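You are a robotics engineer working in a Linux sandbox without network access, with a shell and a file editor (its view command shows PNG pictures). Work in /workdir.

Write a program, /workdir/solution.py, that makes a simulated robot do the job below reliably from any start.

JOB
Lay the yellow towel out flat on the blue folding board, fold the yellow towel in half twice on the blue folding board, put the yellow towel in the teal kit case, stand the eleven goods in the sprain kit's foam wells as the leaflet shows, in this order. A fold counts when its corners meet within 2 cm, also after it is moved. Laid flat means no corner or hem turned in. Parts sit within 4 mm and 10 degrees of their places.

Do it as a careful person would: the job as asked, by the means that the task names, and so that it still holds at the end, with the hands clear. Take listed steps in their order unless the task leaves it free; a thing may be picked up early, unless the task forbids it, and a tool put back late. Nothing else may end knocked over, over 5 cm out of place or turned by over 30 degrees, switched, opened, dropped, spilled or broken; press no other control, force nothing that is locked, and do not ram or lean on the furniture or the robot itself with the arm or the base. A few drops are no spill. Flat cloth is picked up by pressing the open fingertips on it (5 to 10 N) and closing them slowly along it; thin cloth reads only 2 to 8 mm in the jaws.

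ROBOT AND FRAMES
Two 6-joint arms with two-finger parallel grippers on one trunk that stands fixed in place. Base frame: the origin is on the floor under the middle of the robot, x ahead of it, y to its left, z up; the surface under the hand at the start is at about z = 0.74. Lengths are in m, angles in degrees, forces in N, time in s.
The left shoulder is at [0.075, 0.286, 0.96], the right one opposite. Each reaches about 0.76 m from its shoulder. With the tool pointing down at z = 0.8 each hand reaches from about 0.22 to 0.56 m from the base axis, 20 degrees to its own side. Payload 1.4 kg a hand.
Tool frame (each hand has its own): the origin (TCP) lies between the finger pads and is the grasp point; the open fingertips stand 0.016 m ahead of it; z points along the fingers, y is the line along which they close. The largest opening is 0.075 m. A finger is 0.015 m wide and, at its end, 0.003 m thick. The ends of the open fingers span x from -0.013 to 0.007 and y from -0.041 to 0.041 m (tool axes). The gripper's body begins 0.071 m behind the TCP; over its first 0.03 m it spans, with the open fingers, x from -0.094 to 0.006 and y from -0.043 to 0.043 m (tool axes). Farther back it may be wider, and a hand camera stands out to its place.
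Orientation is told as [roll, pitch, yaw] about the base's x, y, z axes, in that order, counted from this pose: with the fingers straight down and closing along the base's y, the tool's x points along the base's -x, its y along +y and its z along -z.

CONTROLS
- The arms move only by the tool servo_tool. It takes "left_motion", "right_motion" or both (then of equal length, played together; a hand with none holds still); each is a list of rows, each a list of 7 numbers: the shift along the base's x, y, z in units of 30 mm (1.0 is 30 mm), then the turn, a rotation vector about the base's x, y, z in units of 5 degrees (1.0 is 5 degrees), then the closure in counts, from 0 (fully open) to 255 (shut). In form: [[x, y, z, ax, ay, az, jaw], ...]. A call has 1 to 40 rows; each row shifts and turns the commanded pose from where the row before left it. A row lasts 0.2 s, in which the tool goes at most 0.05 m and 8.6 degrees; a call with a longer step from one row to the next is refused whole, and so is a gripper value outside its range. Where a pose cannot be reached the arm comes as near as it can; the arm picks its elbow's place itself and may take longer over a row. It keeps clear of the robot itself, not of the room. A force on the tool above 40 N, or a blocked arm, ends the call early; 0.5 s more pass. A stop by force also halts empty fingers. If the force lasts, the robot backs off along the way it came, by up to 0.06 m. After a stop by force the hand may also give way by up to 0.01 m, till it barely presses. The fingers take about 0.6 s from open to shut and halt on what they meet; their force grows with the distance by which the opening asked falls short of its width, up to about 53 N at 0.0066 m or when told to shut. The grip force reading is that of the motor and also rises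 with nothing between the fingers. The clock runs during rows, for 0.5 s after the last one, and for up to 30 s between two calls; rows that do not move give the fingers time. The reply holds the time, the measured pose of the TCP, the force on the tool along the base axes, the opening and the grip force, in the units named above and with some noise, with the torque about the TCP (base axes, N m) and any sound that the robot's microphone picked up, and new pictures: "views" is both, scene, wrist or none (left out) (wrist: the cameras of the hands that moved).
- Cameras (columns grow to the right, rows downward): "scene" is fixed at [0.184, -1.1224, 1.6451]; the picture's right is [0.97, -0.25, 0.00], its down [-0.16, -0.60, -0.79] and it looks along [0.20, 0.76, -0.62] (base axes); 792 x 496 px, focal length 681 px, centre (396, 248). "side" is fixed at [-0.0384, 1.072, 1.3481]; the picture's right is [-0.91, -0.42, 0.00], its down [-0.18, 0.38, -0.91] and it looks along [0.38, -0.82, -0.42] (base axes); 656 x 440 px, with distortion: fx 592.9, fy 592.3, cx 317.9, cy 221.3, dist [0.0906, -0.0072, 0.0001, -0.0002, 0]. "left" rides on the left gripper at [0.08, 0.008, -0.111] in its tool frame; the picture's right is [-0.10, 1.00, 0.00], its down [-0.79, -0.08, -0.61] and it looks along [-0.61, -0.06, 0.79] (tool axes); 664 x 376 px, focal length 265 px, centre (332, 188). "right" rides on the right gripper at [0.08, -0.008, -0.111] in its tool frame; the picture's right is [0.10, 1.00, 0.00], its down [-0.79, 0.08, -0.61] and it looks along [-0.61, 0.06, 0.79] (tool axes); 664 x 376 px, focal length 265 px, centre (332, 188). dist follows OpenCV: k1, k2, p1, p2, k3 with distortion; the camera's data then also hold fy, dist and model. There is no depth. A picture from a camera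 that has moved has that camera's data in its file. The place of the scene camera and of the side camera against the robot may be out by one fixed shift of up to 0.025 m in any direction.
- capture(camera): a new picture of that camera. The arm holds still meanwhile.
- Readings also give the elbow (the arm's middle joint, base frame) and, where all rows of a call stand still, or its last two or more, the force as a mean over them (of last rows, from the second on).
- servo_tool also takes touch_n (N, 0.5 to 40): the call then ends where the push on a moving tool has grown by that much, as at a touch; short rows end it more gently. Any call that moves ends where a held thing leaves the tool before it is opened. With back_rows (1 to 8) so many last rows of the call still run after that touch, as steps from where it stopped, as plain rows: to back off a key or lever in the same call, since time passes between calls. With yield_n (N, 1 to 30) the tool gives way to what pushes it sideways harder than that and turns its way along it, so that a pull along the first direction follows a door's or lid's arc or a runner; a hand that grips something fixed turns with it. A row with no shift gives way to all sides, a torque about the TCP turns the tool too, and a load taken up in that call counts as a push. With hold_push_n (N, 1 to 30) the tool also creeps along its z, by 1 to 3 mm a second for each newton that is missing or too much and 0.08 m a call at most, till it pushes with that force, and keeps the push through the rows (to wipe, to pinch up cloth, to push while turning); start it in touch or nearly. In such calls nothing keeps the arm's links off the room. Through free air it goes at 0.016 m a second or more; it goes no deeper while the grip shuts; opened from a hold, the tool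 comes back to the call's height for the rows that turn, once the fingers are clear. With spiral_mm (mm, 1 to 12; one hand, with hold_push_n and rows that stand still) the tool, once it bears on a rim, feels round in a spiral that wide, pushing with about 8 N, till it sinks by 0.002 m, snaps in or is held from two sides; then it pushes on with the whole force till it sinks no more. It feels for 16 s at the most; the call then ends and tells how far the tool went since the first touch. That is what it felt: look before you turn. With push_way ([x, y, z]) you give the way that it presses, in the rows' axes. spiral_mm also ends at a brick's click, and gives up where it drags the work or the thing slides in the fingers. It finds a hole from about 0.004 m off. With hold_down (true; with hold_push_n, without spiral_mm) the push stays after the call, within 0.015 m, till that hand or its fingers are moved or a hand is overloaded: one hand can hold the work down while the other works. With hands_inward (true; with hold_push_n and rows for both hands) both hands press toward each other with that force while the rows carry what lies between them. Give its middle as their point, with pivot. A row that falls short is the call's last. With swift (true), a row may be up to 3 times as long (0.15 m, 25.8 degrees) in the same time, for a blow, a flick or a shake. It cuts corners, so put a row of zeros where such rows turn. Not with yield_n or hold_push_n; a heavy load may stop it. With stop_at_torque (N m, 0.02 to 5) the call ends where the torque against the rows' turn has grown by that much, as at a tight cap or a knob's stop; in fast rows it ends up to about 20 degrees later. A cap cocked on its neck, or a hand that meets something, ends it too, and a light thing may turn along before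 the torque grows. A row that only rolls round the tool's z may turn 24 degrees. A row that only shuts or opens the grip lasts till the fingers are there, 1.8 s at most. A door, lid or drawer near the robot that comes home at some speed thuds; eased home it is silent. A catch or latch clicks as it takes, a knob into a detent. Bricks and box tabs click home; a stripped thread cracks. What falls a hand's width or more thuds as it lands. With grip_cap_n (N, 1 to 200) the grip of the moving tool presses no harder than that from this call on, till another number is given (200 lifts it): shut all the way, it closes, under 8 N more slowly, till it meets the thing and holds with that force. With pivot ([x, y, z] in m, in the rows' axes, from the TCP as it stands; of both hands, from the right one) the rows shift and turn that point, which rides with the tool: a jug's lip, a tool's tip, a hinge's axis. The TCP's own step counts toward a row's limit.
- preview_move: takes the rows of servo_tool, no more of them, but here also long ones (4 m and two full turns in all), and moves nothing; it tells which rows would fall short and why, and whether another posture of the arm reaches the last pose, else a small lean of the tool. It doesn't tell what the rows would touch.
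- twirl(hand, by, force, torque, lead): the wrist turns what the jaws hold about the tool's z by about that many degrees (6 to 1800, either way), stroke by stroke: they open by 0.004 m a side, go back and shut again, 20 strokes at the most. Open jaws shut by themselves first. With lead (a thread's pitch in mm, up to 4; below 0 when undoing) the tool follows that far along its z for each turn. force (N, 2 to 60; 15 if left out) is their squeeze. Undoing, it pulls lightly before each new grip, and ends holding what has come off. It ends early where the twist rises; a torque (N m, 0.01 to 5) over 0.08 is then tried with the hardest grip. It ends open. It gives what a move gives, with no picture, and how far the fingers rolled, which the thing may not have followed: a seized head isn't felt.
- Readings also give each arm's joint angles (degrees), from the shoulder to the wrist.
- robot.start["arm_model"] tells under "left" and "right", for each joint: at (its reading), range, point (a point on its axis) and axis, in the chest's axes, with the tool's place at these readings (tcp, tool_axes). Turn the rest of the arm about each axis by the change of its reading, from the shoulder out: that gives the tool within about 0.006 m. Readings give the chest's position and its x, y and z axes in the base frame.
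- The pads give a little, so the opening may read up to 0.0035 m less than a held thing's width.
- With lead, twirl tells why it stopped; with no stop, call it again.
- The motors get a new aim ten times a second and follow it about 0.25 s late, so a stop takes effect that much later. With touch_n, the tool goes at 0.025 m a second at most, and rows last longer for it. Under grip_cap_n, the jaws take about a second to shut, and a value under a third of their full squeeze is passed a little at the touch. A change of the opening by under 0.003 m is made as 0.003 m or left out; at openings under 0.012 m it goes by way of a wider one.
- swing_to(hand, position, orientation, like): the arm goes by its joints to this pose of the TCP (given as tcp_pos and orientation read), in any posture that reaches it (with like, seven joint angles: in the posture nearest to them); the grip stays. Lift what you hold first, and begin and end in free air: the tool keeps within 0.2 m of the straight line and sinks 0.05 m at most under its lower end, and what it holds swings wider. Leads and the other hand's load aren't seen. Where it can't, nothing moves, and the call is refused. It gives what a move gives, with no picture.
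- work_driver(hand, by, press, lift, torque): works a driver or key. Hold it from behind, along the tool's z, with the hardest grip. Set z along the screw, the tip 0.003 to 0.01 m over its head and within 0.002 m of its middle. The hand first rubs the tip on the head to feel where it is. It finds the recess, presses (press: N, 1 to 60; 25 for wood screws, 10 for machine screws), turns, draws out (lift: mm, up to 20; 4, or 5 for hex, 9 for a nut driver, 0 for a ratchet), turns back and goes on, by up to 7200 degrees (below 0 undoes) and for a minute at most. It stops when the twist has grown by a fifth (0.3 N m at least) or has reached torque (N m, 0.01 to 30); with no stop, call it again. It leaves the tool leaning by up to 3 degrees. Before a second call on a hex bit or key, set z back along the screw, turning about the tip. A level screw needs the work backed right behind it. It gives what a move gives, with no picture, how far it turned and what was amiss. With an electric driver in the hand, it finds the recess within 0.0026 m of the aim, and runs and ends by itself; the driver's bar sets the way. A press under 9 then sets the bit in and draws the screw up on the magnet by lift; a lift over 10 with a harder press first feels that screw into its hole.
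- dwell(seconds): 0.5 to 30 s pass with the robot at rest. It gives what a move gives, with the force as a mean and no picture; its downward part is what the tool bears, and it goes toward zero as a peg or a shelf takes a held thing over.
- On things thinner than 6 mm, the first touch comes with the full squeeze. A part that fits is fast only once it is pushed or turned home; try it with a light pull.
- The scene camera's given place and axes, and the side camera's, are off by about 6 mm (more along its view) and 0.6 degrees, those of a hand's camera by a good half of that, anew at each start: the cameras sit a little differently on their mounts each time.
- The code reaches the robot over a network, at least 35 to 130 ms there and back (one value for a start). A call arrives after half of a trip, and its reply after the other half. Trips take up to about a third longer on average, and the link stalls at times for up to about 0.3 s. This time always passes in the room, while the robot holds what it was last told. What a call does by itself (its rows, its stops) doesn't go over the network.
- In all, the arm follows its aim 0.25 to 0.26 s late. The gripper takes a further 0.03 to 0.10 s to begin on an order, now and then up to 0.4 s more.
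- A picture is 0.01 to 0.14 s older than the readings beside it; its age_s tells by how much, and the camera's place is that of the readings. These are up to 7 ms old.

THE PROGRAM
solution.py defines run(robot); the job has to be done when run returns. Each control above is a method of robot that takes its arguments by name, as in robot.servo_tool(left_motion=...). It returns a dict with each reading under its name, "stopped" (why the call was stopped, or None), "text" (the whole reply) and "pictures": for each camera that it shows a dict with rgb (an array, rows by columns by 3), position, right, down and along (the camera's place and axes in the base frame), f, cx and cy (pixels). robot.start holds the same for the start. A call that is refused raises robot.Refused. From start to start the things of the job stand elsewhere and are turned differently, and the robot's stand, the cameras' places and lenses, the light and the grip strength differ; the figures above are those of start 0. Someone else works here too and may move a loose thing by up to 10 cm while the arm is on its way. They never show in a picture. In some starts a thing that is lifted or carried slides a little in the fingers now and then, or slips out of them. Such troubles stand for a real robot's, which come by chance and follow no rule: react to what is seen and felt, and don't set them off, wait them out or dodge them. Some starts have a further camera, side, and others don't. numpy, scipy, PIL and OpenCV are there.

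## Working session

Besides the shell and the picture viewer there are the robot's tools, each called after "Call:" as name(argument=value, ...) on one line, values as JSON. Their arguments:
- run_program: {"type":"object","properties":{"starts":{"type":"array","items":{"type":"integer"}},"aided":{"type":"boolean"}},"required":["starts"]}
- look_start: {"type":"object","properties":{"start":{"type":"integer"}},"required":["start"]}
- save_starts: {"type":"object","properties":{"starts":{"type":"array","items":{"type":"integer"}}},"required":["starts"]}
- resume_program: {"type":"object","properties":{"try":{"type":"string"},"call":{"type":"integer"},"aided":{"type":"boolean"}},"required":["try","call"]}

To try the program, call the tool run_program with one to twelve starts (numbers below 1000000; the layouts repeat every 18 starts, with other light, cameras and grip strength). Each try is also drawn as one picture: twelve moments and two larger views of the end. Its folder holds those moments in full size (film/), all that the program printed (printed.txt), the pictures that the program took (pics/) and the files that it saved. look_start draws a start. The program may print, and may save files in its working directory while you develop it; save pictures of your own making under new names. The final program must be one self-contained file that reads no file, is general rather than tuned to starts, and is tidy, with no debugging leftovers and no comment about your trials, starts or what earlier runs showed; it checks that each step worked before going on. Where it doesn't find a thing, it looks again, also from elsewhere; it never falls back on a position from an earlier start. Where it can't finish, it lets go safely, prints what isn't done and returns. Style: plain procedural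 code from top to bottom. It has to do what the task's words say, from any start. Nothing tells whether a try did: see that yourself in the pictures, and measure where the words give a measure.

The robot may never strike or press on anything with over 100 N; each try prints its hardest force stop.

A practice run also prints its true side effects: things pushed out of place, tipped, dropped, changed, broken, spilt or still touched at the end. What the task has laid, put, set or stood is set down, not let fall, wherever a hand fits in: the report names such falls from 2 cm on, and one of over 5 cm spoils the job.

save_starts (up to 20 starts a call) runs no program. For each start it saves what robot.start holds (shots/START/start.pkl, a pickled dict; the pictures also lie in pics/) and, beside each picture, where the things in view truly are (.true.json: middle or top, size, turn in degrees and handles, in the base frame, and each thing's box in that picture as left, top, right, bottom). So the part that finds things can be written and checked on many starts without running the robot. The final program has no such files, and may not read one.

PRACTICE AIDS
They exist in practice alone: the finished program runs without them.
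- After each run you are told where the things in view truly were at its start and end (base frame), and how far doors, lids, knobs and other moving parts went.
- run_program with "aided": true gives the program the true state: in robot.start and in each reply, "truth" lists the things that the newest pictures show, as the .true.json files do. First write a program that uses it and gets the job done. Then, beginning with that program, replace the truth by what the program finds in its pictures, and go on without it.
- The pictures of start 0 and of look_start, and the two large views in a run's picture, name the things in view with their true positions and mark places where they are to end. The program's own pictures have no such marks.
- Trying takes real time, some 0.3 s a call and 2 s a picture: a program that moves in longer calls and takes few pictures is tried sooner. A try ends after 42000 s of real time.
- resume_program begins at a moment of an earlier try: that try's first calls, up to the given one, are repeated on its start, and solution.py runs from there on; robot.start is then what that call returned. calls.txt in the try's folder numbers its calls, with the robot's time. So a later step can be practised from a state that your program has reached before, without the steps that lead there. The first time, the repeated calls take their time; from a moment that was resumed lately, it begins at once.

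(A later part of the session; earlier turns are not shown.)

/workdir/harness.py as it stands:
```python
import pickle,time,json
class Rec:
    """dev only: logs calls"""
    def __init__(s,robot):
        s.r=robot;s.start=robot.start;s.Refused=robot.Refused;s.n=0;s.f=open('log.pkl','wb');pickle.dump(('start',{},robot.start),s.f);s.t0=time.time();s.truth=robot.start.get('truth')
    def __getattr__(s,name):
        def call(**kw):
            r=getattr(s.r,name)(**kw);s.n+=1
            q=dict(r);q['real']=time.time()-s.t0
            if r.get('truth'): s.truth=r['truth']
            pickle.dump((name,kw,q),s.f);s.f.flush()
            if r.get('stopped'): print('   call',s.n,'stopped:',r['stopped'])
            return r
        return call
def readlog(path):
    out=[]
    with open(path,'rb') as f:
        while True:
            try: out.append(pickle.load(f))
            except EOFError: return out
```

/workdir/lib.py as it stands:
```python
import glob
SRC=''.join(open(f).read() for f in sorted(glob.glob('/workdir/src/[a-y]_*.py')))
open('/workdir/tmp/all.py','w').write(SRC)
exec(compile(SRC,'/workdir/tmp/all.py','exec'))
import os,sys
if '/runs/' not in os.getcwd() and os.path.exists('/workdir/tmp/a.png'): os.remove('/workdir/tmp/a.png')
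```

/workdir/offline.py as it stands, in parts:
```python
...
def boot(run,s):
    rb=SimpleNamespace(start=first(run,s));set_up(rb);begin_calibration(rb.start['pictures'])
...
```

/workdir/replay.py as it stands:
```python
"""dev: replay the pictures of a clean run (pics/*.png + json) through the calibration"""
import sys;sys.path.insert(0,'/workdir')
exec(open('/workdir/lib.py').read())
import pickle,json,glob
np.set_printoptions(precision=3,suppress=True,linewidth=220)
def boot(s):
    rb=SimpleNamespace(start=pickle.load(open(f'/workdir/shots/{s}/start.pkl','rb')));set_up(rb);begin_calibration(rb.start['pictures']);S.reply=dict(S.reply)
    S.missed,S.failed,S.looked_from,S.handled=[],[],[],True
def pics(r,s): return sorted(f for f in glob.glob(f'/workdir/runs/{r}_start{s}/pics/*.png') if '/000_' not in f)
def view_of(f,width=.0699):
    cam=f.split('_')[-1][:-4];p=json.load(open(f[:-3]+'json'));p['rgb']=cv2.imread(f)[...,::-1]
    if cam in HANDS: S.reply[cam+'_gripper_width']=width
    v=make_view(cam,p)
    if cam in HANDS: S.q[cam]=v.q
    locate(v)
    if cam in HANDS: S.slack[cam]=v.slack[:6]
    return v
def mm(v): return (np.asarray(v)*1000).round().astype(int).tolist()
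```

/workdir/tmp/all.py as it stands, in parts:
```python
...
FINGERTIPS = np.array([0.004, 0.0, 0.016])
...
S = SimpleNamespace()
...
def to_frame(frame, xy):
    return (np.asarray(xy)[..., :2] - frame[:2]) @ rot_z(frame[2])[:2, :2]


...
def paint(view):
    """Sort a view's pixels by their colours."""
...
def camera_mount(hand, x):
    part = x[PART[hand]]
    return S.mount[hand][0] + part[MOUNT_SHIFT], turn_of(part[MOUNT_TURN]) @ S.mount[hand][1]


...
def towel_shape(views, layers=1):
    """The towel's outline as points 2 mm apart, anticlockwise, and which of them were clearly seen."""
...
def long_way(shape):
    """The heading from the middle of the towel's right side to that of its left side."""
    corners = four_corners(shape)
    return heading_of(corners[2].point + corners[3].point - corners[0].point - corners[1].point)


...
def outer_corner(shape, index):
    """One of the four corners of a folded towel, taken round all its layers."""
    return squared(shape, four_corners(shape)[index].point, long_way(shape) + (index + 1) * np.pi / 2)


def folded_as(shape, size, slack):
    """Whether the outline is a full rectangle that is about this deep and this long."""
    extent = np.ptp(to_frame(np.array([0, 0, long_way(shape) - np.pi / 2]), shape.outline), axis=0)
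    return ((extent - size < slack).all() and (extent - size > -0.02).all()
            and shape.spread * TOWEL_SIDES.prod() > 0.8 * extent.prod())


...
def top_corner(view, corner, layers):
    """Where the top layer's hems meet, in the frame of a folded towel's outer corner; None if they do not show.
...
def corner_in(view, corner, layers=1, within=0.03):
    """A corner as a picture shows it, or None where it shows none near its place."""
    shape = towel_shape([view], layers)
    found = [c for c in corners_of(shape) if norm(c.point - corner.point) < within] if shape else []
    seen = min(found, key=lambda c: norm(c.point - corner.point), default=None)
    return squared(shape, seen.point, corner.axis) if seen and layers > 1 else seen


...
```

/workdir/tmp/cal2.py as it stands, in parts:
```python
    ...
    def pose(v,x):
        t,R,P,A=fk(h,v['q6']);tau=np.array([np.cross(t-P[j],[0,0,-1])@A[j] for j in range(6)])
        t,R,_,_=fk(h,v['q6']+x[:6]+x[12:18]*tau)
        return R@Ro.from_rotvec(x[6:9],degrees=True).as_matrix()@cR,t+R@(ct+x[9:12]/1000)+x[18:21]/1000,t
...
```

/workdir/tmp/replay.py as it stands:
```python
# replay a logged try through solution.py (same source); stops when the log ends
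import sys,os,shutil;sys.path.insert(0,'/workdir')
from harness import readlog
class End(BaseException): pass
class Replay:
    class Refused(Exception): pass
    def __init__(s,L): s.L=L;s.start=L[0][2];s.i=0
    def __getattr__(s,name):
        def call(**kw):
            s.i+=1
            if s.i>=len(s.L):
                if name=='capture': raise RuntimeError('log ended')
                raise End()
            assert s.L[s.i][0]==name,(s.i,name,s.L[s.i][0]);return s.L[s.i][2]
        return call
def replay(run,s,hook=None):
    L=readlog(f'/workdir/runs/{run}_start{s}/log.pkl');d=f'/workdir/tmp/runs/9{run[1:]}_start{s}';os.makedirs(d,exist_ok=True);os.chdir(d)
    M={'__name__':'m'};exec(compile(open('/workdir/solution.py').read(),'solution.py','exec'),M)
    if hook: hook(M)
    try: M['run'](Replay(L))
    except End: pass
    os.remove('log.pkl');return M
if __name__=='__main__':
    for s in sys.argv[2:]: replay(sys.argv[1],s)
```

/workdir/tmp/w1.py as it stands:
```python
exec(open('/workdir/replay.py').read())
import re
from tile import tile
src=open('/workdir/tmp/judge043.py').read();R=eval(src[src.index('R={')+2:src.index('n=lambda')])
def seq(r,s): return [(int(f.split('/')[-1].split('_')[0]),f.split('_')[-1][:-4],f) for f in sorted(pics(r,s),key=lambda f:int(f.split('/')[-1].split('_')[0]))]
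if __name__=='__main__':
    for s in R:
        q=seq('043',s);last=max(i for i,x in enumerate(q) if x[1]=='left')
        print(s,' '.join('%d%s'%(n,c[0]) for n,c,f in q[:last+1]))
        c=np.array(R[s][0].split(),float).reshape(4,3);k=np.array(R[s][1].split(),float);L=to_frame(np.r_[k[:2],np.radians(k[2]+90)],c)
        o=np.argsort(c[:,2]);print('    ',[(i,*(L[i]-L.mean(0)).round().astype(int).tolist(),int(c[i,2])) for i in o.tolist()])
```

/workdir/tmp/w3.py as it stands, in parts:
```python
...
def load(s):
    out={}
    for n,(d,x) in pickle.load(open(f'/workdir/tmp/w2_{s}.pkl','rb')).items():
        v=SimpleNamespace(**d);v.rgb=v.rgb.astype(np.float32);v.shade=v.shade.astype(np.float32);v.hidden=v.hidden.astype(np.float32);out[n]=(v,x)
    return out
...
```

View /workdir/tmp/a.png

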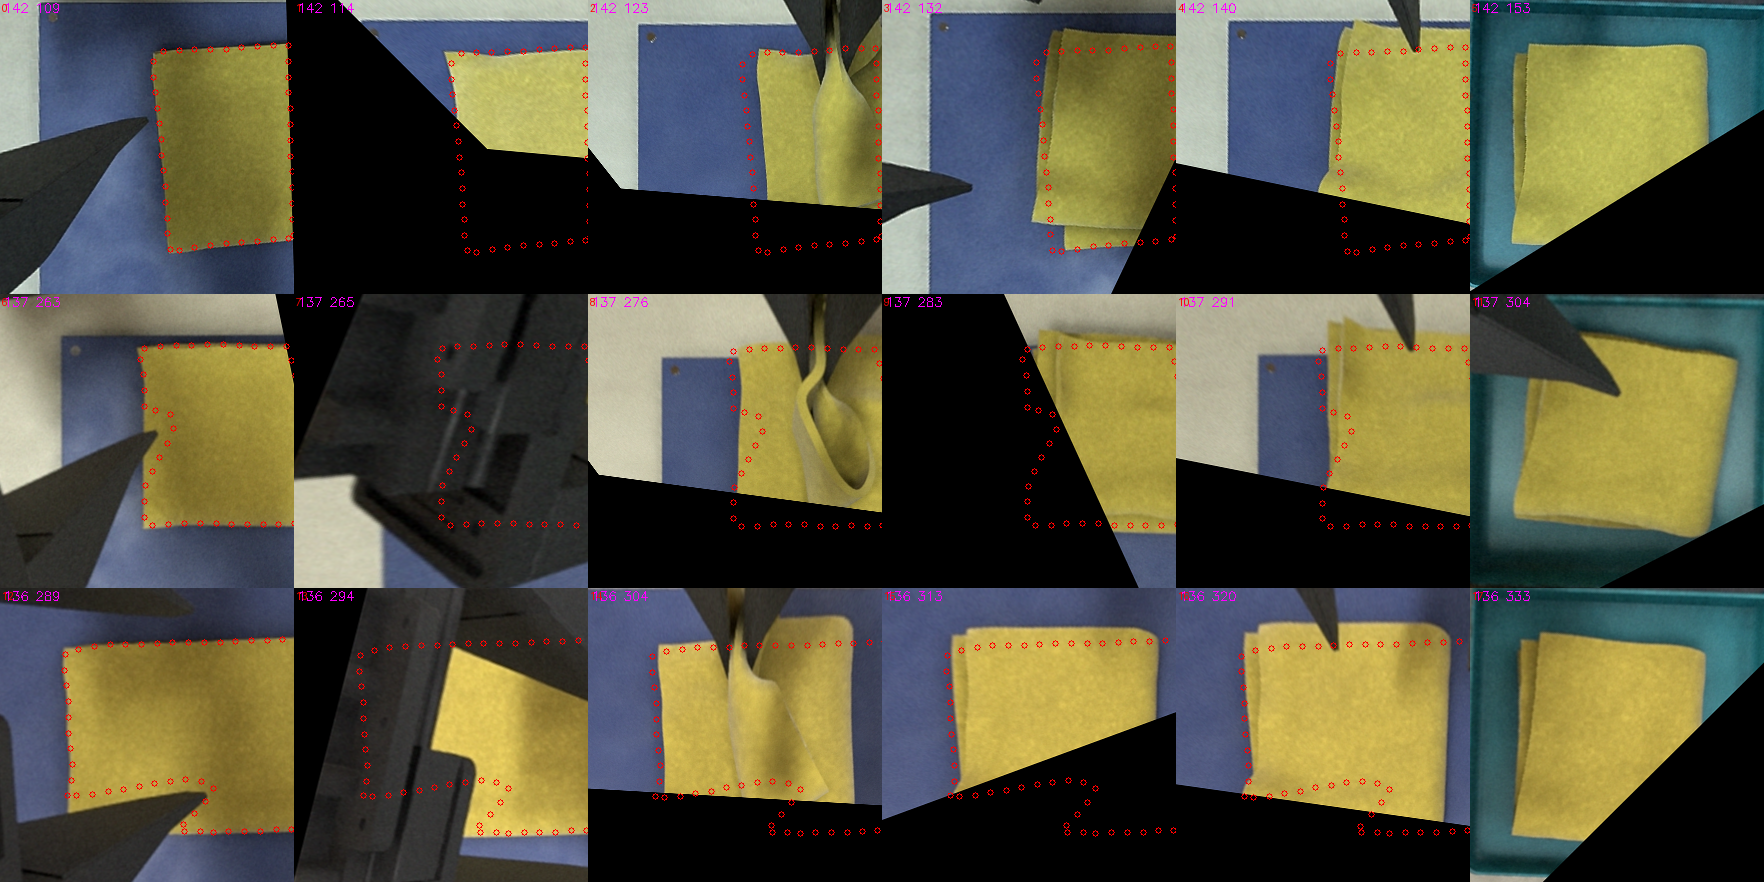

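```bash
cd /workdir
diff tmp/src_040/e_towel.py src/e_towel.py; cat tmp/q2.py; python3 tmp/u1.py 028 040; grep -n "flip 2" -B6 -A12 runs/040_start112/dev.txt | head -60 | cut -c1-260
```

```text
5c5
< BESIDE, PINCHED, TOWEL_TIME = 0.017, 0.031, 2600
---
> BESIDE, PINCHED, TOWEL_TIME = 0.017, 0.031, 4500
187c187
<     return np.array([np.clip(0.266, near + 0.018, near + 2 * BOARD_HALF[0] - depth - 0.006),
---
>     return np.array([np.clip(0.266, near + 0.018, near + 2 * BOARD_HALF[0] - depth - 0.011),
291c291
<     choice = best_hem(shape) if shape.spread > 0.6 and S.relaid < (5 if shape.spread > 0.93 else 3) else None
---
>     choice = best_hem(shape) if shape.spread > 0.6 and S.relaid < (8 if shape.spread > 0.93 else 3) else None
367c367
<          {"right": (-0.0135, 0.0125), "left": (0.001, 0.0115)})
---
>          {"right": (-0.0175, 0.014), "left": (0.0015, 0.013)})
397,398c397,398
<     flip({"left": grip}, {"left": goal}, 2, {"left": (-0.0075, -0.0035)})
<     S.covered = {2: from_frame(np.r_[goal.point, goal.axis], (-0.002, -0.008))}
---
>     flip({"left": grip}, {"left": goal}, 2, {"left": (-0.0055, -0.0055)})
>     S.covered = {2: from_frame(np.r_[goal.point, goal.axis], (-0.002, -0.009))}
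417a418,422
> def time_spent():
>     """What share of the time allowed for the towel has gone by."""
>     return (S.reply["clock"] - S.begun) / TOWEL_TIME
> 
> 
426c431
<             and all(corner_gap(shape, index, layers) < gap + S.leeway for index in corners))
---
>             and all(corner_gap(shape, index, layers) < gap + 0.003 * time_spent() for index in corners))
431,433c436,438
<     S.picks, S.relaid, S.lies, S.covered, S.leeway = 1, 0, "heap", {}, 0.0
<     stages, layers, points, begun = [-1], 1, patch(near_right(0.285) + 0.14, 0.15), S.reply["clock"]
<     while S.reply["clock"] - begun < TOWEL_TIME:
---
>     S.picks, S.relaid, S.lies, S.covered, S.begun = 1, 0, "heap", {}, S.reply["clock"]
>     stages, layers, points = [-1], 1, patch(near_right(0.285) + 0.14, 0.15)
>     while time_spent() < 1:
441c446
<             S.lies, S.leeway = "folded", S.leeway + 0.0007
---
>             S.lies = "folded"
import sys,re,glob,numpy as np
run=sys.argv[1]
f=lambda v:'(%s)'%','.join('%d'%x for x in np.round(v))
R=lambda a:np.array([[np.cos(a),-np.sin(a)],[np.sin(a),np.cos(a)]])
rows=[]
for d in sorted(glob.glob(f'/workdir/runs/{run}_start*'),key=lambda s:int(s.split('start')[-1])):
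    L=[l.strip() for l in open(d+'/dev.txt') if not l.startswith('DEVERR')];s=d.split('start')[-1]
    get=lambda l:np.array(eval(re.search(r'\[\[.*\]\]',l)[0]),float)
    for i in [k for k,l in enumerate(L) if l.startswith('flip 2') and L[k+1].startswith('end')]:
        (h,c,sp,goal),=eval(L[i][7:].replace('array',''))
        j=max(k for k in range(i) if L[k].startswith('before'));B=get(L[j]);A=get([l for l in L[j:i] if l.startswith('after')][0])
        e,ct=L[i+1][4:].split(')] ');(_,tip,g2),=eval(e.replace('array','')+')]');E=np.array(eval(ct));tip=np.array(tip)
        mid=eval(L[i+2][4:]) if L[i+2].startswith('mid') else None
        nx=[x for x in L[i:] if x.startswith('[L')]
        if not nx or '[[' not in nx[0]: continue
        C=get(nx[0])
        o=np.argsort(B[:,1]);r=o[:2][np.argsort(-B[o[:2],1])];l=o[2:][np.argsort(B[o[2:],2])];l0,l1,l2,l3=l[0],l[1],r[0],r[1]
        way=np.arctan2(*(np.array(g2)-c)[::-1]);W=R(way-np.pi/2)  # frame: x far, y onward
        loc=lambda v:np.asarray(v)[:2]@W
        spot=np.array(c)+sp
        pre=lambda k:loc(B[k,:2]-spot)*[1,-1]
        post=lambda k:loc(C[k,:2]-tip[:2])
        aim=loc(g2-tip[:2])-loc(-np.array(sp))*[1,-1]
        M=np.array(mid[0][2]) if mid else E
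        env=lambda X:np.maximum(loc(X[l0]),loc(X[l1]))
        row=dict(est=loc(c)-[max(loc(B[l2])[0],loc(B[l3])[0]),loc(B[l3])[1]],d3=post(l3)-pre(l3),d2=post(l2)-pre(l2),tiperr=-aim,pinch=loc(A[l0]-B[l0]),up=loc(M[l0]-A[l0]),look=(loc(mid[0][1])-env(M)) if mid and mid[0][1] else np.zeros(2),down=loc(E[l0]-M[l0]),goalerr=loc(g2)-env(E),rel=loc(C[l0]-E[l0]))
        rows.append(np.concatenate(list(row.values())))
        print(f'{s:>2} way{np.degrees(way)-90:.0f} sp{f(loc(sp))}',*[k+f(v) for k,v in row.items()],'L3',f(loc(C[l3]-C[l0])),'L2',f(loc(C[l2]-C[l0])),[x for x in L[j:i] if x.startswith('close')][-1][8:])
rows=np.array(rows)
print(*[f'{k}{f(rows.mean(0)[2*i:2*i+2])}±{f(rows.std(0)[2*i:2*i+2])}' for i,k in enumerate(row)])
  65   5 len 279 R    5   18 | L   -2    4 || L0    1   -7  L2    4  -11  L3   -2  -15  L3-L2   -6   -4 gap 15
  65  11 len 276 R    1   12 | L   -3   10 || L0    3   -9  L2   -4    2  L3    2  -11  L3-L2    7  -13 gap 14
  65  18 len 277 R    7   13 | L   -5    4 || L0    2   -6  L2   12   -5  L3    1  -11  L3-L2  -11   -6 gap 12
  66   8 len 273 R   -2   10 | L   -4    7 || L0    4   -7  L2   -3    1  L3    1  -14  L3-L2    4  -15 gap 15
  67   8 len 275 R   -3   11 | L   -4    5 || L0    4   -4  L2    4   13  L3    8   -1  L3-L2    5  -15 gap 17
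  67  16 len 295 R   11   13 | L   -2   10
  67  17 len 291 R   12   10 | L   -2   10 || L0    3  -10  L2  -11    2  L3  -12   -5  L3-L2   -1   -7 gap 19
  68   9 len 276 R    5   12 | L   -2    7 || L0    2   -7  L2  -11   -1  L3  -10  -16  L3-L2    1  -15 gap 18
  69   6 len 297 R   -4    9 | L   -6    4 || L0    6   -5  L2    1   18  L3    5    4  L3-L2    4  -15 gap 24
  69  14 len 276 R   14   12 | L    4    9 || L0   -5   -9  L2   -5    3  L3  -18  -22  L3-L2  -13  -24 gap 28
  69  20 len 298 R   12   16 | L   -8   11 || L0    8  -11  L2   -1   -2  L3   -6   -8  L3-L2   -5   -6 gap 13
  70   7 len 297 R    7    9 | L   -7    4 || L0    3   -4  L2    1   12  L3    0    1  L3-L2   -1  -11 gap 16
  71   9 len 276 R   -5   10 | L   -1    5 || L0    0   -6  L2   -2    4  L3    2  -14  L3-L2    4  -18 gap 18
  72   7 len 297 R    4   10 | L   -7    5 || L0    7   -5  L2    3   -6  L3    0  -15  L3-L2   -3   -9 gap 15
  73   6 len 275 R    1   11 | L   -5   10 || L0    4   -9  L2  -10    9  L3  -10   -2  L3-L2    0  -11 gap 22
  74   5 len 287 R    3    7 | L   -4   13 || L0    3  -13  L2   -3    9  L3    2  -14  L3-L2    5  -23 gap 23
  74  16 len 277 R   -1    9 | L   -1    6 || L0    2   -6  L2   -1    9  L3   -1   -8  L3-L2    0  -17 gap 16
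  75   7 len 278 R   -5   15 | L  -11    9 || L0   11   -9  L2    2   -1  L3   -1   -3  L3-L2   -3   -2 gap 14
  76  13 len 275 R    1    7 | L    2    8 || L0   -4   -7  L2    5    7  L3    1   -9  L3-L2   -3  -16 gap 16
 112  10 len 297 R   -1   12 | L   -2    5 || L0    1   -5  L2   -6    6  L3   -5  -18  L3-L2    1  -24 gap 24
 112  19 len 279 R   19   15 | L    5    9 || L0   -6   -9  L2    0    1  L3  -15  -15  L3-L2  -15  -16 gap 21
 112  26 len 277 R   12   16 | L   -6    8 || L0    7   -9  L2    5   -2  L3   -9  -15  L3-L2  -14  -12 gap 18
 113   8 len 279 R    0   15 | L   -3    4 || L0    4   -5  L2  -10    0  L3  -16  -12  L3-L2   -6  -12 gap 20
 113  18 len 294 R   -1   10 | L   -5    6 || L0    6   -6  L2  -15    7  L3   -7  -13  L3-L2    7  -20 gap 24
 113  42 len 278 R   12   13 | L    2    7 || L0   -2   -8  L2  -10    2  L3  -16   -6  L3-L2   -6   -7 gap 16
 114  11 len 275 R   16   11 | L    4    8 || L0   -4   -8  L2   -3    6  L3  -20  -16  L3-L2  -17  -22 gap 27
 114  16 len 291 R    1    5 | L   -3    6 || L0    3   -7  L2   -6    3  L3   11  -39  L3-L2   17  -41 gap 44
 115   7 len 298 R   10   12 | L   -3    8 || L0    4   -7  L2   -4   -4  L3  -10  -15  L3-L2   -7  -11 gap 18
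 115  30 len 299 R   20   15 | L    1    8
 116   9 len 277 R   -4   10 | L    6    1 || L0   -7    0  L2    0    0  L3    1  -14  L3-L2    1  -14 gap 16
 116  15 len 277 R    9   10 | L    6    6 || L0   -7   -6  L2   -4    2  L3   -8  -14  L3-L2   -3  -15 gap 15
 116  21 len 298 R    5   16 | L   -4    6 || L0    5   -7  L2    0   -5  L3   10  -22  L3-L2   10  -17 gap 23
 116  27 len 276 R   21   15 | L    6    4
 116  32 len 296 R   -3   11 | L   -4    6 || L0    4   -6  L2    3   -1  L3    4  -18  L3-L2    1  -17 gap 18
 117  15 len 276 R    2   14 | L   -8    6 || L0    1   -8  L2   -3    1  L3   -4  -13  L3-L2   -1  -14 gap 14
 118   5 len 278 R    3   11 | L   -2    7 || L0   -1   -8  L2    3    2  L3   -2  -11  L3-L2   -5  -13 gap 13
 119   5 len 279 R    8    7 | L    5    2 || L0   -8   -2  L2   -1   -2  L3  -11  -12  L3-L2  -10  -10 gap 16
 120  11 len 297 R    3   12 | L   -5    6 || L0    4   -6  L2    4    3  L3   -2   -9  L3-L2   -7  -12 gap 13
 121  14 len 257 R    0   14 | L  -13   15 || L0   12  -14  L2    6   -4  L3    7  -18  L3-L2    1  -14 gap 19
 121  27 len 257 R    6    9 | L    5   21 || L0  -10  -22  L2    1    3  L3   -5   -9  L3-L2   -6  -12 gap 27
 122  14 len 295 R    2   11 | L   -3    7 || L0    1   -8  L2    3   -4  L3    1  -22  L3-L2   -2  -18 gap 22
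 123   6 len 298 R   15   19 | L   -9    9
 123   7 len 288 R   19   12 | L   -9    9 || L0    8   -9  L2   -7    0  L3  -22  -13  L3-L2  -15  -13 gap 30
 123  12 len 276 R    8   14 | L    6    9 || L0   -8  -10  L2    4   -4  L3   -4  -13  L3-L2   -8   -9 gap 13
[  2.9  11.1  -3.3   6.9   3.2  -7.1  -0.9   1.4  -2.2 -13.1  -2.2 -14. ]
[6.1 2.1 3.2 2.9 3.8 2.3 5.9 5.1 7.3 4.3 5.5 4.3]
59-gap 11.9
60-stage 1 True
61-before [[572, 370, 11], [529, 83, 18], [528, 71, 3], [573, 365, 3]]
62-close l 8.5 t9 s-12,0 z3
63-after [[572, 360, 11], [517, 97, 22], [522, 107, 10], [573, 356, 3]]
64-held l 8.1 d[45 47]
65:flip 2 [('l', array([532.,  73.]), array([-48.,  59.]), array([571., 370.]))]
66-end [('l', array([514., 310., 771.]), array([572., 362.]))] [[575, 364, 9], [557, 288, 35], [554, 298, 32], [575, 359, 3]]
67-mid [('l', [572.0, 362.0], [[572, 361, 10], [539, 205, 108], [538, 215, 103], [573, 356, 3]]), ('l', [573.0, 362.0], [[572, 362, 10], [551, 283, 49], [549, 293, 46], [572, 357, 3]])]
68-
69-[L4 m11 c156 t360 r16 sp0.24/0.27 v11] [ 9 24] [[575, 364, 9], [570, 371, 16], [567, 347, 29], [575, 359, 3]] [0.151 0.138]
70-snapshot 156
71-top h3 [  0. -19.] true 24 [[5, -10], [5, -5], [-1, 2], [-1, -22]]
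72-gap 19.0
73-stage 2 False
74-stage 1 False
75-before [[575, 364, 9], [570, 371, 16], [567, 347, 29], [575, 359, 3]]
76-close l 5.2 t7 s-14,0 z9
77-after [[576, 364, 9], [572, 371, 16], [547, 350, 26], [576, 359, 3]]
--
131-gap 15.7
132-stage 1 True
133-before [[572, 379, 8], [567, 370, 3], [559, 91, 8], [578, 105, 20]]
134-close l 8.9 t16 s-14,-5 z2
135-after [[575, 368, 8], [570, 359, 3], [555, 127, 15], [573, 119, 34]]
136-held l 8.1 d[26 48]
137:flip 2 [('l', array([582., 102.]), array([-53.,  41.]), array([570., 378.]))]
138-end [('l', array([530., 319., 771.]), array([574., 370.]))] [[575, 370, 9], [569, 361, 3], [555, 310, 23], [576, 307, 39]]
139-mid [('l', [574.0, 369.0], [[575, 368, 8], [570, 359, 3], [546, 232, 89], [566, 228, 106]]), ('l', [574.0, 371.0], [[575, 370, 8], [569, 361, 3], [557, 309, 37], [577, 305, 55]])]
140-
141-[L4 m20 c309 t749 r37 sp0.24/0.27 v11] [11 22] [[575, 370, 7], [569, 361, 3], [560, 355, 22], [575, 371, 18]] [0.146 0.139]
142-snapshot 309
143-stage 2 False
144-stage 1 False
145-before [[575, 370, 7], [569, 361, 3], [560, 355, 22], [575, 371, 18]]
146-close l 7.0 t7 s-15,0 z8
147-after [[575, 371, 7], [569, 362, 3], [559, 344, 33], [575, 372, 17]]
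148-held l 6.7 d[53 79]
149-
--
189-gap 13.8
190-stage 1 True
191-before [[529, 93, 8], [543, 107, 22], [568, 376, 9], [573, 367, 3]]
192-close l 10.0 t11 s-11,1 z2
193-after [[519, 125, 21], [537, 137, 51], [571, 365, 9], [575, 355, 3]]
194-held l 8.9 d[34 55]
195:flip 2 [('l', array([548.,  98.]), array([-52.,  50.]), array([569., 374.]))]
196-end [('l', array([513., 319., 770.]), array([572., 365.]))] [[541, 300, 25], [560, 314, 54], [569, 365, 8], [573, 356, 3]]
197-mid [('l', [572.0, 365.0], [[532, 221, 97], [550, 237, 126], [571, 365, 9], [575, 355, 3]]), ('l', [578.0, 364.0], [[541, 299, 44], [559, 313, 74], [571, 366, 9], [575, 356, 3]])]
198-
199-[L4 m27 c428 t1037 r53 sp0.24/0.27 v11] [ 7 19] [[557, 353, 29], [573, 363, 18], [568, 366, 7], [573, 356, 3]] [0.137 0.149]
200-snapshot 428
201-top h8 [-11. -11.] true 18 [[3, -6], [-3, 3], [2, 1], [-13, -12]]
202-gap 15.6
203-stage 2 True
204-before [[557, 353, 29], [573, 363, 18], [568, 366, 7], [573, 356, 3]]
205-close l 13.7 t13 s-5,1 z10
206-after [[559, 342, 28], [574, 348, 18], [570, 352, 7], [573, 340, 3]]
207-held l 13.3 d[ 98 114]
```

```bash
cd /workdir && python3 tmp/q2.py 040 | cut -c1-230; python3 tmp/q2.py 028 | tail -1; cat tmp/q1.py | head -30
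```

```text
112 way-8 sp(-56,52) est(4,3) d3(-5,-10) d2(-4,26) tiperr(5,-8) pinch(1,-9) up(0,0) look(-2,1) down(2,3) goalerr(-3,-2) rel(0,0) L3 (-6,-13) L2 (-7,11) 8.5 t9 s-12,0 z3
112 way2 sp(-52,43) est(4,10) d3(3,-18) d2(-1,11) tiperr(6,-7) pinch(3,-11) up(0,0) look(-1,1) down(-1,2) goalerr(-1,0) rel(0,0) L3 (-9,-6) L2 (6,10) 8.9 t16 s-14,-5 z2
112 way-5 sp(-56,45) est(6,7) d3(3,-14) d2(5,13) tiperr(2,-6) pinch(3,-12) up(0,0) look(-4,0) down(-2,1) goalerr(-2,0) rel(0,0) L3 (-16,-4) L2 (-1,7) 10.0 t11 s-11,1 z2
113 way8 sp(-50,49) est(14,4) d3(-5,-8) d2(0,19) tiperr(5,-9) pinch(3,-8) up(0,0) look(-3,1) down(1,0) goalerr(-5,1) rel(0,0) L3 (-20,-5) L2 (-13,6) 7.9 t25 s-12,-3 z4
113 way4 sp(-49,48) est(9,2) d3(-3,-8) d2(-9,23) tiperr(4,-6) pinch(0,-7) up(0,0) look(-6,-1) down(0,0) goalerr(-6,-1) rel(0,0) L3 (-13,-6) L2 (-20,15) 7.6 t30 s-7,-14 z4
113 way0 sp(-51,45) est(6,7) d3(3,-3) d2(-4,16) tiperr(5,-6) pinch(4,-13) up(0,1) look(0,1) down(5,9) goalerr(-5,-2) rel(0,0) L3 (-14,3) L2 (-8,10) 7.9 t23 s-11,-4 z4
114 way2 sp(-50,46) est(7,5) d3(-3,-22) d2(-2,10) tiperr(5,-8) pinch(5,-11) up(-1,2) look(3,1) down(0,4) goalerr(4,-1) rel(3,-9) L3 (-16,-7) L2 (2,14) 7.6 t18 s-11,-4 z5
114 way-1 sp(-54,47) est(4,0) d3(9,-37) d2(-8,10) tiperr(5,-6) pinch(0,-9) up(0,0) look(-2,3) down(0,-1) goalerr(-2,4) rel(0,0) L3 (7,-32) L2 (-9,10) 8.6 t18 s-13,-2 z4
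115 way1 sp(-56,51) est(1,5) d3(2,-16) d2(-2,7) tiperr(2,-7) pinch(2,-9) up(0,0) look(-7,4) down(0,0) goalerr(-7,4) rel(0,0) L3 (-15,-8) L2 (-8,3) 6.4 t9 s-9,-5 z3
116 way0 sp(-54,48) est(-3,3) d3(-1,-5) d2(2,19) tiperr(5,-7) pinch(2,-8) up(0,0) look(-1,0) down(2,15) goalerr(-5,-8) rel(1,-2) L3 (8,-14) L2 (7,0) 7.6 t9 s-14,0 z0
116 way-6 sp(-55,50) est(3,2) d3(-2,-4) d2(-8,21) tiperr(4,-8) pinch(3,-9) up(0,0) look(2,2) down(-2,9) goalerr(4,-4) rel(1,0) L3 (0,-8) L2 (3,7) 9.4 t9 s-11,1 z0
116 way1 sp(-51,51) est(3,5) d3(13,-20) d2(-2,13) tiperr(7,-6) pinch(1,-8) up(0,0) look(-6,-1) down(1,1) goalerr(-7,-1) rel(0,0) L3 (4,-15) L2 (-5,2) 6.8 t11 s-12,0 z1
116 way-4 sp(-53,49) est(1,3) d3(2,-15) d2(4,13) tiperr(3,-7) pinch(1,-9) up(0,2) look(-4,2) down(0,1) goalerr(-4,2) rel(0,0) L3 (0,-12) L2 (-1,5) 9.2 t9 s-13,0 z2
117 way-2 sp(-56,50) est(11,3) d3(9,-9) d2(8,19) tiperr(4,-7) pinch(1,-6) up(0,0) look(4,8) down(6,14) goalerr(-2,-3) rel(2,-4) L3 (-5,-5) L2 (-3,9) 6.9 t16 s-8,-2 z3
118 way-1 sp(-55,48) est(7,5) d3(1,-16) d2(3,9) tiperr(4,-3) pinch(2,-9) up(0,0) look(6,6) down(1,0) goalerr(5,3) rel(0,0) L3 (-1,-3) L2 (4,10) 8.4 t14 s-13,-2 z1
119 way-4 sp(-58,49) est(2,4) d3(-9,-13) d2(-6,4) tiperr(4,-7) pinch(3,-7) up(0,0) look(7,5) down(0,0) goalerr(5,4) rel(0,0) L3 (-3,-9) L2 (7,1) 7.1 t9 s-4,-2 z0
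120 way5 sp(-55,53) est(4,3) d3(4,-13) d2(8,10) tiperr(2,-7) pinch(2,-11) up(0,0) look(-2,1) down(-1,2) goalerr(-2,-1) rel(3,-9) L3 (-6,-3) L2 (1,9) 7.4 t11 s-16,0 z2
121 way0 sp(-55,49) est(6,5) d3(3,-9) d2(2,19) tiperr(2,-6) pinch(2,-9) up(0,3) look(2,6) down(5,27) goalerr(-4,-8) rel(0,1) L3 (-5,-4) L2 (-6,10) 7.5 t21 s-14,-2 z3
121 way-4 sp(-54,48) est(5,6) d3(-3,-15) d2(-4,7) tiperr(4,-6) pinch(4,-12) up(0,0) look(16,12) down(5,11) goalerr(8,5) rel(0,-5) L3 (4,13) L2 (9,26) 8.0 t16 s-15,-2 z3
122 way-0 sp(-55,50) est(3,3) d3(3,-17) d2(3,12) tiperr(8,-7) pinch(1,-9) up(0,1) look(0,0) down(6,0) goalerr(-6,-1) rel(0,0) L3 (0,-14) L2 (2,4) 9.0 t9 s-14,1 z4
123 way3 sp(-53,44) est(1,6) d3(-8,-10) d2(-12,12) tiperr(5,-9) pinch(0,-2) up(0,0) look(-4,3) down(3,0) goalerr(-7,2) rel(0,0) L3 (-30,-2) L2 (-15,10) 7.5 t16 s-6,-8 z4
123 way1 sp(-52,48) est(5,5) d3(4,-14) d2(4,9) tiperr(5,-6) pinch(3,-8) up(0,0) look(3,4) down(0,1) goalerr(1,3) rel(0,0) L3 (4,-3) L2 (12,6) 8.2 t16 s-11,-2 z4
est(5,4)±(4,2) d3(1,-13)±(5,7) d2(-1,14)±(5,6) tiperr(4,-7)±(2,1) pinch(2,-9)±(1,2) up(0,0)±(0,1) look(0,3)±(5,3) down(1,5)±(2,7) goalerr(-2,0)±(4,3) rel(0,-1)±(1,3)
est(2,3)±(3,2) d3(2,-8)±(3,8) d2(0,16)±(5,6) tiperr(3,-6)±(2,1) pinch(2,-10)±(1,3) up(0,0)±(0,0) look(-2,3)±(4,3) down(1,2)±(2,3) goalerr(-3,1)±(4,3) rel(1,-1)±(2,6)
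import sys,re,glob,numpy as np
run=sys.argv[1]
f=lambda v:'(%s)'%','.join('%d'%x for x in np.round(v))
for d in sorted(glob.glob(f'/workdir/runs/{run}_start*'),key=lambda s:int(s.split('start')[-1])):
    L=[l.strip() for l in open(d+'/dev.txt')];s=d.split('start')[-1]
    get=lambda l:np.array(eval(re.search(r'\[\[.*\]\]',l)[0]))
    i4=[i for i,l in enumerate(L) if l.startswith('[L4') and '[[' in l]
    if not i4: continue
    i4=i4[-1];i2=[i for i,l in enumerate(L[:i4]) if l.startswith('[L2')][-1];ib=[i for i,l in enumerate(L) if l.startswith('[bay')]
    A,B=get(L[i2]),get(L[i4])
    o=np.argsort(A[:,1]);r=o[:2][np.argsort(A[o[:2],2])];l=o[2:][np.argsort(A[o[2:],2])]
    order=[l[0],l[1],r[1],r[0]]
    out=f'{s:>3} F1 left{f(A[l[1]]-A[l[0]])} right{f(A[r[1]]-A[r[0]])} | F2 '+' '.join(f(B[k]-np.r_[B[l[0],:2],0]) for k in order[1:])
    if ib: C=get(L[ib[-1]]);out+=' | bay '+' '.join(f(C[k]-np.r_[C[l[0],:2],0]) for k in order[1:])
    print(out)
```

```bash
cd /workdir && cat > tmp/w5.py <<'E'
exec(open('/workdir/tmp/w3.py').read().rsplit("if __name__",1)[0])
boot(136)
for s in R:
    V=load(s);N=list(V);q=[n for n,c,f in seq('043',s) if c=='right' and n<N[-1]][-1];N=[n for n in N if n<q]
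    # find the flip pair: hover, +7.., +2
    k=max(i for i in range(2,len(N)-2) if N[i]-N[i-1]>=5 and N[i+1]-N[i]<=3 and N[i+2]-N[i+1]>=5)
    S.x=V[N[k]][1];print(s,N[k-5:],end=' ')
    j=k-1
    while N[j]-N[j-1]<5:j-=1
    sv=[V[n][0] for n in N[j:max(k-3,j+1)]]
    sh=towel_shape(sv+[V[N[k-1]][0]],2);g=outer_corner(sh,2);c1=outer_corner(sh,1)
    print('goal',mm(g.point),'corner',mm(c1.point),end=' ')
    for n in N[k:k+2]:
        v,S.x=V[n];c=corner_in(v,g,2,.035);pl,tu=camera_mount('left',S.x);ax=v.pose[1]@tu.T;tip=v.pose[0]-ax@pl+ax@FINGERTIPS
        print('|',c and mm(c.point),'tip',mm(tip),end=' ')
    S.x=V[N[-1]][1];sh=towel_shape([V[n][0] for n in N[k+2:-1]],4);o=outer_corner(sh,2);v=V[N[-1]][0];o=corner_in(v,o,4) or o;t=top_corner(v,o,4)
    print('| after',mm(o.point),t if t is None else mm(t),'ext',mm(np.ptp(to_frame(np.array([0,0,long_way(sh)-np.pi/2]),sh.outline),axis=0)))
E
python3 tmp/w5.py
```

```text
136 [287, 289, 292, 294, 296, 302, 304, 311, 313, 315] goal [578, 456] corner [593, 176] | [582, 450] tip [526, 316, 828] | [581, 451] tip [535, 391, 783] | after [588, 445] [-1, -13] ext [148, 145]
137 [252, 261, 263, 265, 268, 274, 276, 281, 283, 286] goal [538, 449] corner [529, 145] | [541, 442] tip [480, 303, 844] | [549, 425] tip [489, 391, 777] | after [551, 440] [-2, -17] ext [146, 148]
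138 [376, 378, 380, 382, 384, 391, 393, 398, 400, 402] goal [542, 370] corner [574, 89] | [546, 358] tip [504, 230, 838] | [544, 358] tip [503, 296, 785] | after [548, 354] [-10, -7] ext [147, 144]
139 [412, 415, 417, 419, 421, 427, 429, 434, 436, 438] goal [589, 377] corner [580, 90] | [590, 368] tip [530, 241, 836] | [584, 368] tip [539, 315, 788] | after [598, 364] [0, -5] ext [156, 145]
140 [268, 270, 272, 274, 276, 283, 285, 290, 292, 294] goal [571, 450] corner [587, 151] | [575, 442] tip [519, 305, 854] | [577, 436] tip [526, 392, 783] | after [576, 435] [-8, -11] ext [144, 155]
141 [255, 257, 259, 261, 263, 270, 272, 277, 279, 281] goal [542, 422] corner [544, 133] | [545, 413] tip [492, 284, 842] | [544, 412] tip [497, 362, 782] | after [550, 407] [-3, 0] ext [150, 143]
142 [96, 107, 109, 111, 114, 121, 123, 130, 132, 134] goal [558, 367] corner [566, 88] | [560, 357] tip [503, 229, 835] | [558, 359] tip [513, 304, 785] | after [574, 355] [0, -10] ext [161, 145]
143 [277, 286, 288, 290, 293, 299, 301, 306, 308, 310] goal [556, 480] corner [553, 181] | [559, 472] tip [499, 336, 847] | [567, 465] tip [508, 429, 776] | after [559, 481] [-13, -11] ext [138, 154]
144 [461, 470, 472, 474, 476, 482, 484, 492, 495, 497] goal [598, 334] corner [578, 31] | [597, 331] tip [536, 193, 848] | [613, 329] tip [555, 278, 796] | after [604, 328] [0, -14] ext [146, 149]
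145 [106, 108, 110, 112, 115, 122, 124, 132, 134, 136] goal [550, 366] corner [534, 85] | [553, 358] tip [489, 234, 837] | [558, 345] tip [495, 306, 782] | after [559, 352] [-4, -12] ext [148, 145]
146 [877, 884, 886, 888, 890, 896, 898, 904, 906, 908] goal [586, 462] corner [583, 166] | [588, 453] tip [531, 321, 848] | [591, 456] tip [534, 405, 786] | after [591, 453] [1, -13] ext [138, 152]
147 [233, 242, 244, 246, 249, 255, 257, 262, 264, 266] goal [530, 464] corner [525, 163] | [534, 462] tip [474, 319, 849] | [535, 460] tip [484, 406, 783] | after [540, 457] [0, -14] ext [139, 148]
```

```bash
cd /workdir && cat tb.py | head -40; sed -n 1,97p src/b_sight.py; for r in 026 027 028 040; do echo $r $(ls runs/${r}_start*/s[0-9]*.pkl | wc -l) $(ls runs/${r}_start*/h[0-9]*.pkl 2>/dev/null| wc -l); done; df -h /workdir | tail -1
```

```text
import re,sys
for s in sys.argv[2:]:
    t=open(f'runs/{sys.argv[1]}_start{s}/dev.txt').read()
    t=re.sub(r'array|np\.float64|[\(\)\',]','',t);t=re.sub(r'(?<=\d)\.(?!\d)','',t);t=re.sub(r' +',' ',t);t=re.sub(r'snapshot \d+\n','',t)
    t=t.split('Traceback')[0].replace('out of reach approached as far as the arm can','OOR').replace('the arm would meet','meet').replace('MISSED the','MISS')
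    L=[l.replace('\n',' | ')[:420] for l in t.split('\n\n')]
    print('==',s);print('\n'.join(L[:26]+['...']*(len(L)>30)+L[26:][-4:]))


# ---------------------------------------------------------------------------------------------- pictures

FULL = 251


def sample(image, uv):
    """Bilinear values of an image at pixel positions."""
    flat = (uv.reshape(-1, 2) - 0.5).clip(-9, 9999).astype(np.float32)
    count = len(flat)
    grid = np.resize(flat, (count // 512 + 1, 512, 2)) if count else np.zeros((1, 1, 2), np.float32)
    values = cv2.remap(image.astype(np.float32, copy=False), grid, None, cv2.INTER_LINEAR,
                       borderMode=cv2.BORDER_REPLICATE)
    return values.reshape(-1, *image.shape[2:])[:count].reshape(uv.shape[:-1] + image.shape[2:])


def project(view, points):
    local = (points - view.pose[0]) @ view.pose[1]
    return view.centre + view.f * local[..., :2] / np.maximum(local[..., 2:], 1e-3)


def rays(view, uv):
    return at_height((uv - view.centre) / view.f, 1.0) @ view.pose[1].T


def on_level(view, uv, z):
    """Where the rays through these pixels meet a height."""
    ray = rays(view, uv)
    return view.pose[0] + ray * ((z - view.pose[0][2]) / np.minimum(ray[..., 2], -1e-3))[..., None]


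def in_sight(view, uv):
    """Which pixel positions lie in the picture and are not hidden by the camera's own hand."""
    inside = (uv > 1).all(-1) & (uv < 2 * view.centre - 1).all(-1)
    return inside & (sample(view.hidden, uv) == 0)


def behind_beam(camera, points):
    """Which points the robot's own beam hides from a camera's place."""
    low, high = ((BEAM_MIDDLE + side * BEAM_HALF - camera) / (points - camera + 1e-9) for side in (-1, 1))
    return np.maximum(np.minimum(low, high).max(-1), 0) < np.minimum(np.maximum(low, high).min(-1), 1)


def pixels_of(mask):
    return np.argwhere(mask)[:, ::-1] + 0.5


def grow(mask, pixels):
    disc = cv2.getStructuringElement(cv2.MORPH_ELLIPSE, (2 * abs(pixels) + 1,) * 2)
    return (cv2.dilate if pixels > 0 else cv2.erode)(mask.astype(np.uint8), disc) > 0


def table_pixels(view, middle, half):
    """The colours of the nearly white pixels that show a part of the table."""
    uv = np.mgrid[2:2 * view.centre[0]:4, 2:2 * view.centre[1]:4].reshape(2, -1).T
    rgb = sample(view.smooth, uv[outside_box(on_level(view, uv, TABLE_Z)[:, :2] - middle, half) < 0])
    return rgb[(np.abs(np.log(rgb / rgb[:, 1:2]) - [0, 0, -0.1]) < [0.2, 1, 0.24]).all(1) & (rgb[:, 1] > 70)]


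def balance(view):
    """Take a picture's colours against the table's; what is overexposed counts as near to that as it may be."""
    view.smooth = cv2.GaussianBlur(view.rgb, (0, 0), 0.7) + 2
    near, whole = table_pixels(view, [0.38, 0.05], [0.18, 0.45]), table_pixels(view, [0.5, 0], [0.3, 0.6])
    near = near[near.max(1, initial=0) < FULL]
    near = near[np.argsort(near[:, 1])[len(near) // 2:]]
    S.tints[view.camera] = np.vstack([S.tints.get(view.camera, [1, 1, 0.9]), near / near[:, 1:2]])[:20000]
    light = np.percentile(whole[:, 1], 87) if len(whole) > 50 else S.light.get(view.camera, 210)
    light = np.clip(light, *S.light.setdefault(view.camera, light) * np.array([0.7, 1.4]))
    shade = view.smooth / np.float32(light * np.percentile(S.tints[view.camera], 30, 0))
    view.shade = np.where(view.smooth > FULL, shade.max(2, keepdims=True), shade)


def hand_outline(hand, width):
    """The part of a wrist picture that the hand hides at an opening."""
    camera = SimpleNamespace(pose=camera_mount(hand, S.x), f=S.lens[hand][0], centre=S.lens[hand][1])
    mask = np.zeros((2 * camera.centre[::-1]).astype(int), np.uint8)
    parts = [(FINGER + [0, width / 2, 0]) * [1, side, 1] for side in (1, -1)] + [PALM]
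    for part in parts:
        for first in range(0, len(part) - 4, 4):
            cv2.fillConvexPoly(mask, cv2.convexHull(project(camera, part[first:first + 8]).astype(np.int32)), 1)
    return grow(mask, 4 if hand in S.fingers_seen else 12).astype(np.float32)


def paint(view):
    """Sort a view's pixels by their colours."""
    red, green, blue = np.moveaxis(view.shade, 2, 0)
    view.warm, view.cool, view.light = np.log(red / green), np.log(blue / green), green
    warm, cool = view.warm, view.cool
    view.blue = (cool > 0.27) & (warm > -0.33) & (warm < 0) & (green > 0.15) & (green < 0.7)
    view.teal = (warm < -0.3) & (cool > 0.04) & (cool < 0.3) & (green > 0.2)
    view.yellow = (cool < -0.25) & (warm > -0.06) & (warm < 0.2) & (green > 0.1)
    view.bare = (np.abs(warm - 0.02) < 0.13) & (cool > -0.25) & (cool < 0.09) & (green > 0.33)
    view.pale = (np.abs(warm) < 0.12) & (np.abs(cool) < 0.16) & (green > 0.55)
    view.foamy, view.likeness = np.minimum(1.3 * red - 0.3 * green, 0.5), {}


026 95 0
027 173 94
028 113 67
040 180 80
/dev/vda        252G   24G   59G  29% /
```

```bash
cd /workdir && cat > tmp/w6.py <<'E'
"""build a light data set of the surveyed outlines with truth"""
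exec(open('/workdir/replay.py').read())
boot(136)
def fat(d):
    v=SimpleNamespace(**d);v.rgb=v.rgb.astype(np.float32);v.hidden=v.hidden.astype(np.float32);v.smooth=cv2.GaussianBlur(v.rgb,(0,0),.7)+2
    v.shade=v.smooth/v.gain.astype(np.float32);paint(v);return v
if __name__=='__main__':
    rows=[]
    for r in ('026','027','028','040'):
      for d in sorted(glob.glob(f'/workdir/runs/{r}_start*')):
        for f in sorted(glob.glob(d+'/s[0-9]*.pkl'),key=lambda f:int(f.split('/s')[-1][:-4])):
            D=pickle.load(open(f,'rb'));S.x=D['x']
            if D['T'] is None or 'gain' not in D['views'][0]: continue
            sh=towel_shape([fat(v) for v in D['views']],D['layers']);sh.views=None
            rows.append(dict(f=f,run=r,s=d.split('start')[-1],m=int(f.split('/s')[-1][:-4]),layers=D['layers'],C=np.array(D['T']['own_corners']),size=D['size'],shape=sh,x=D['x'],cams=[v['pose'][0] for v in D['views']]))
    pickle.dump(rows,open('/workdir/tmp/w6.pkl','wb'));print(len(rows))
E
time python3 tmp/w6.py
cat > tmp/w7.py <<'E'
exec(open('/workdir/replay.py').read())
boot(136)
rows=pickle.load(open('/workdir/tmp/w6.pkl','rb'));out=[]
for r in rows:
    if r['layers']!=2: continue
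    sh=r['shape'];S.x=r['x'];C=r['C']
    if not folded_as(sh,r['size']/[2,1],.022): continue
    fr=np.r_[sh.outline.mean(0),long_way(sh)-np.pi/2];O=to_frame(fr,sh.outline);L=to_frame(fr,C);o=np.argsort(L[:,1]);R_,L_=L[o[:2]],L[o[2:]]
    e=[]
    for i,T,y in ((1,R_,O[:,1].min()+.025),(2,L_,O[:,1].max()-.025)):
        c=to_frame(fr,outer_corner(sh,i).point);band=O[(abs(O[:,1]-y)<.012)];near=band[band[:,0]<0,0].mean();far=band[band[:,0]>0,0].mean()
        e+=[c[0]-T[:,0].mean(),near+r['size'][0]/2-T[:,0].mean(),far-T[:,0].mean(),np.ptp(T[:,0])]
    e=np.array(e)*1000;out.append(e);print(r['run'],r['s'],r['m'],mm(r['size'][0]),e.round().astype(int),mm(r['cams'][0][:2]-fr[:2]),len(r['cams']))
out=np.array(out);print(out.mean(0),out.std(0));d=out[:,4:]-out[:,:4];print(d.mean(0),d.std(0))
E
python3 tmp/w7.py | tail -50
```

```text
561
027 45 15 298 [ 5 10  5  6  0  6  0  2] [-135, -35] 2
027 45 30 278 [7 8 6 3 2 5 1 2] [-162, -132] 2
027 46 8 298 [3 5 3 1 1 4 1 2] [-137, -41] 2
027 46 15 278 [12 12 11 15  2  7  1  1] [-118, 9] 2
028 65 5 298 [  4   6   3   5  -1  43 -27   2] [-20, -123] 1
028 65 11 298 [-1  3 -1  0  0  7  0  3] [-24, -115] 1
028 65 18 298 [ 6 10  5  8 -1  4 -1  5] [-27, -73] 3
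028 66 8 298 [ 4  9  3  2 -5  2 -6  4] [-137, -29] 2
028 67 8 298 [ 2 10  3  3 -1  5 -2  4] [-142, -27] 2
028 67 16 278 [12 12 11 12 -1  4 -2  2] [-142, -15] 2
028 67 17 278 [ 8 13  7 12 -2  4 -2  2] [-182, -109] 2
028 68 9 298 [ 7  9  6  5 -3  1 -3  1] [-138, -38] 2
028 69 6 278 [-1  6 -2  4  1  2  0  6] [-130, -49] 3
028 69 14 298 [14 13 14 15  5  7  4  5] [-145, -40] 4
028 69 20 278 [10  9  7 13  1  3  0  7] [-134, -41] 3
028 70 7 278 [2 4 2 7 0 5 0 7] [-21, -58] 2
028 71 9 298 [ 4 10  4  4  3  7  2  1] [-121, -7] 2
028 72 7 278 [ 3  4  3  4 -1  5 -3  7] [-262, -39] 2
028 73 6 298 [ 3  8  2  1 -3  5 -4  5] [-137, -22] 2
028 74 5 278 [ 3  7  3  3 -2  1 -3  4] [-217, 7] 2
028 74 16 298 [ 7 14  7  1  0  6  0  1] [-219, 1] 1
028 75 7 298 [ 6 13  6  5  6  7  6 10] [-19, -123] 1
028 76 13 298 [ 6 16  6  1  4 10  4  2] [-27, -60] 2
040 112 10 278 [ 4  5  4  1 -2  2 -2  2] [-143, -83] 2
040 112 19 298 [14 12 13 19  2  8  1  5] [-131, -77] 2
040 112 26 298 [13 14  9 13 -1  4 -2  6] [-143, -80] 2
040 113 8 298 [14 18 14  1 -1  5 -2  2] [-276, -21] 1
040 113 18 278 [ 9 10  8  0 -4  4 -5  5] [-266, -14] 1
040 113 42 298 [14 14 14 13  2 10  1  2] [-278, -23] 1
040 114 11 298 [15 12 14 16  5 12  4  4] [-147, -35] 2
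040 114 16 278 [ 4  6  4  1 -1  6 -2  3] [-167, -121] 2
040 115 7 278 [ 4  7  4 11  2  4  1  3] [-2, -125] 3
040 115 30 278 [18  7 16 21  2  3  2  1] [-19, -123] 2
040 116 9 298 [ 0 10 -1  4  2  7  2  6] [-91, -14] 2
040 116 15 298 [ 7 10  6  9  4  5  4  7] [-33, -66] 1
040 116 21 278 [6 6 4 6 1 2 1 4] [-85, -7] 2
040 116 27 298 [11 13  5 22  5  7  3  6] [-41, -60] 2
040 116 32 278 [ 3  5  2  3 -2  3 -2  4] [-27, -67] 1
040 117 15 298 [12 17  8  3  7  9  6  8] [-113, -81] 2
040 118 5 298 [ 8 13  8  3  7  8  6  2] [-127, 4] 2
040 119 5 298 [ 6 10  6  8  9 10  9  5] [-32, -74] 2
040 120 11 278 [ 6  7  5  3 -1  3 -1  4] [-85, -16] 2
040 121 14 298 [ 6 11  6  0  8 17  0 13] [-135, -27] 2
040 121 27 298 [ 8 11  7  6 15 17 15  4] [-148, -26] 2
040 122 14 278 [ 5  8  5  2 -3  3 -2  3] [-133, -106] 2
040 123 6 278 [13  9 12 16  0  4  0  9] [-124, 10] 3
040 123 7 278 [11 12  9 19 -1  4 -1  9] [-163, -129] 2
040 123 12 298 [ 8 13  8  8  5  9  4  6] [-150, -38] 3
[7.417 9.744 6.232 7.693 2.182 6.63  1.256 4.021] [4.219 3.415 5.142 6.485 3.745 5.465 4.817 2.874]
[-5.235 -3.115 -4.976 -3.672] [4.56  5.854 5.957 6.844]
real	1m9.842s
user	1m4.830s
sys	0m5.974s
```

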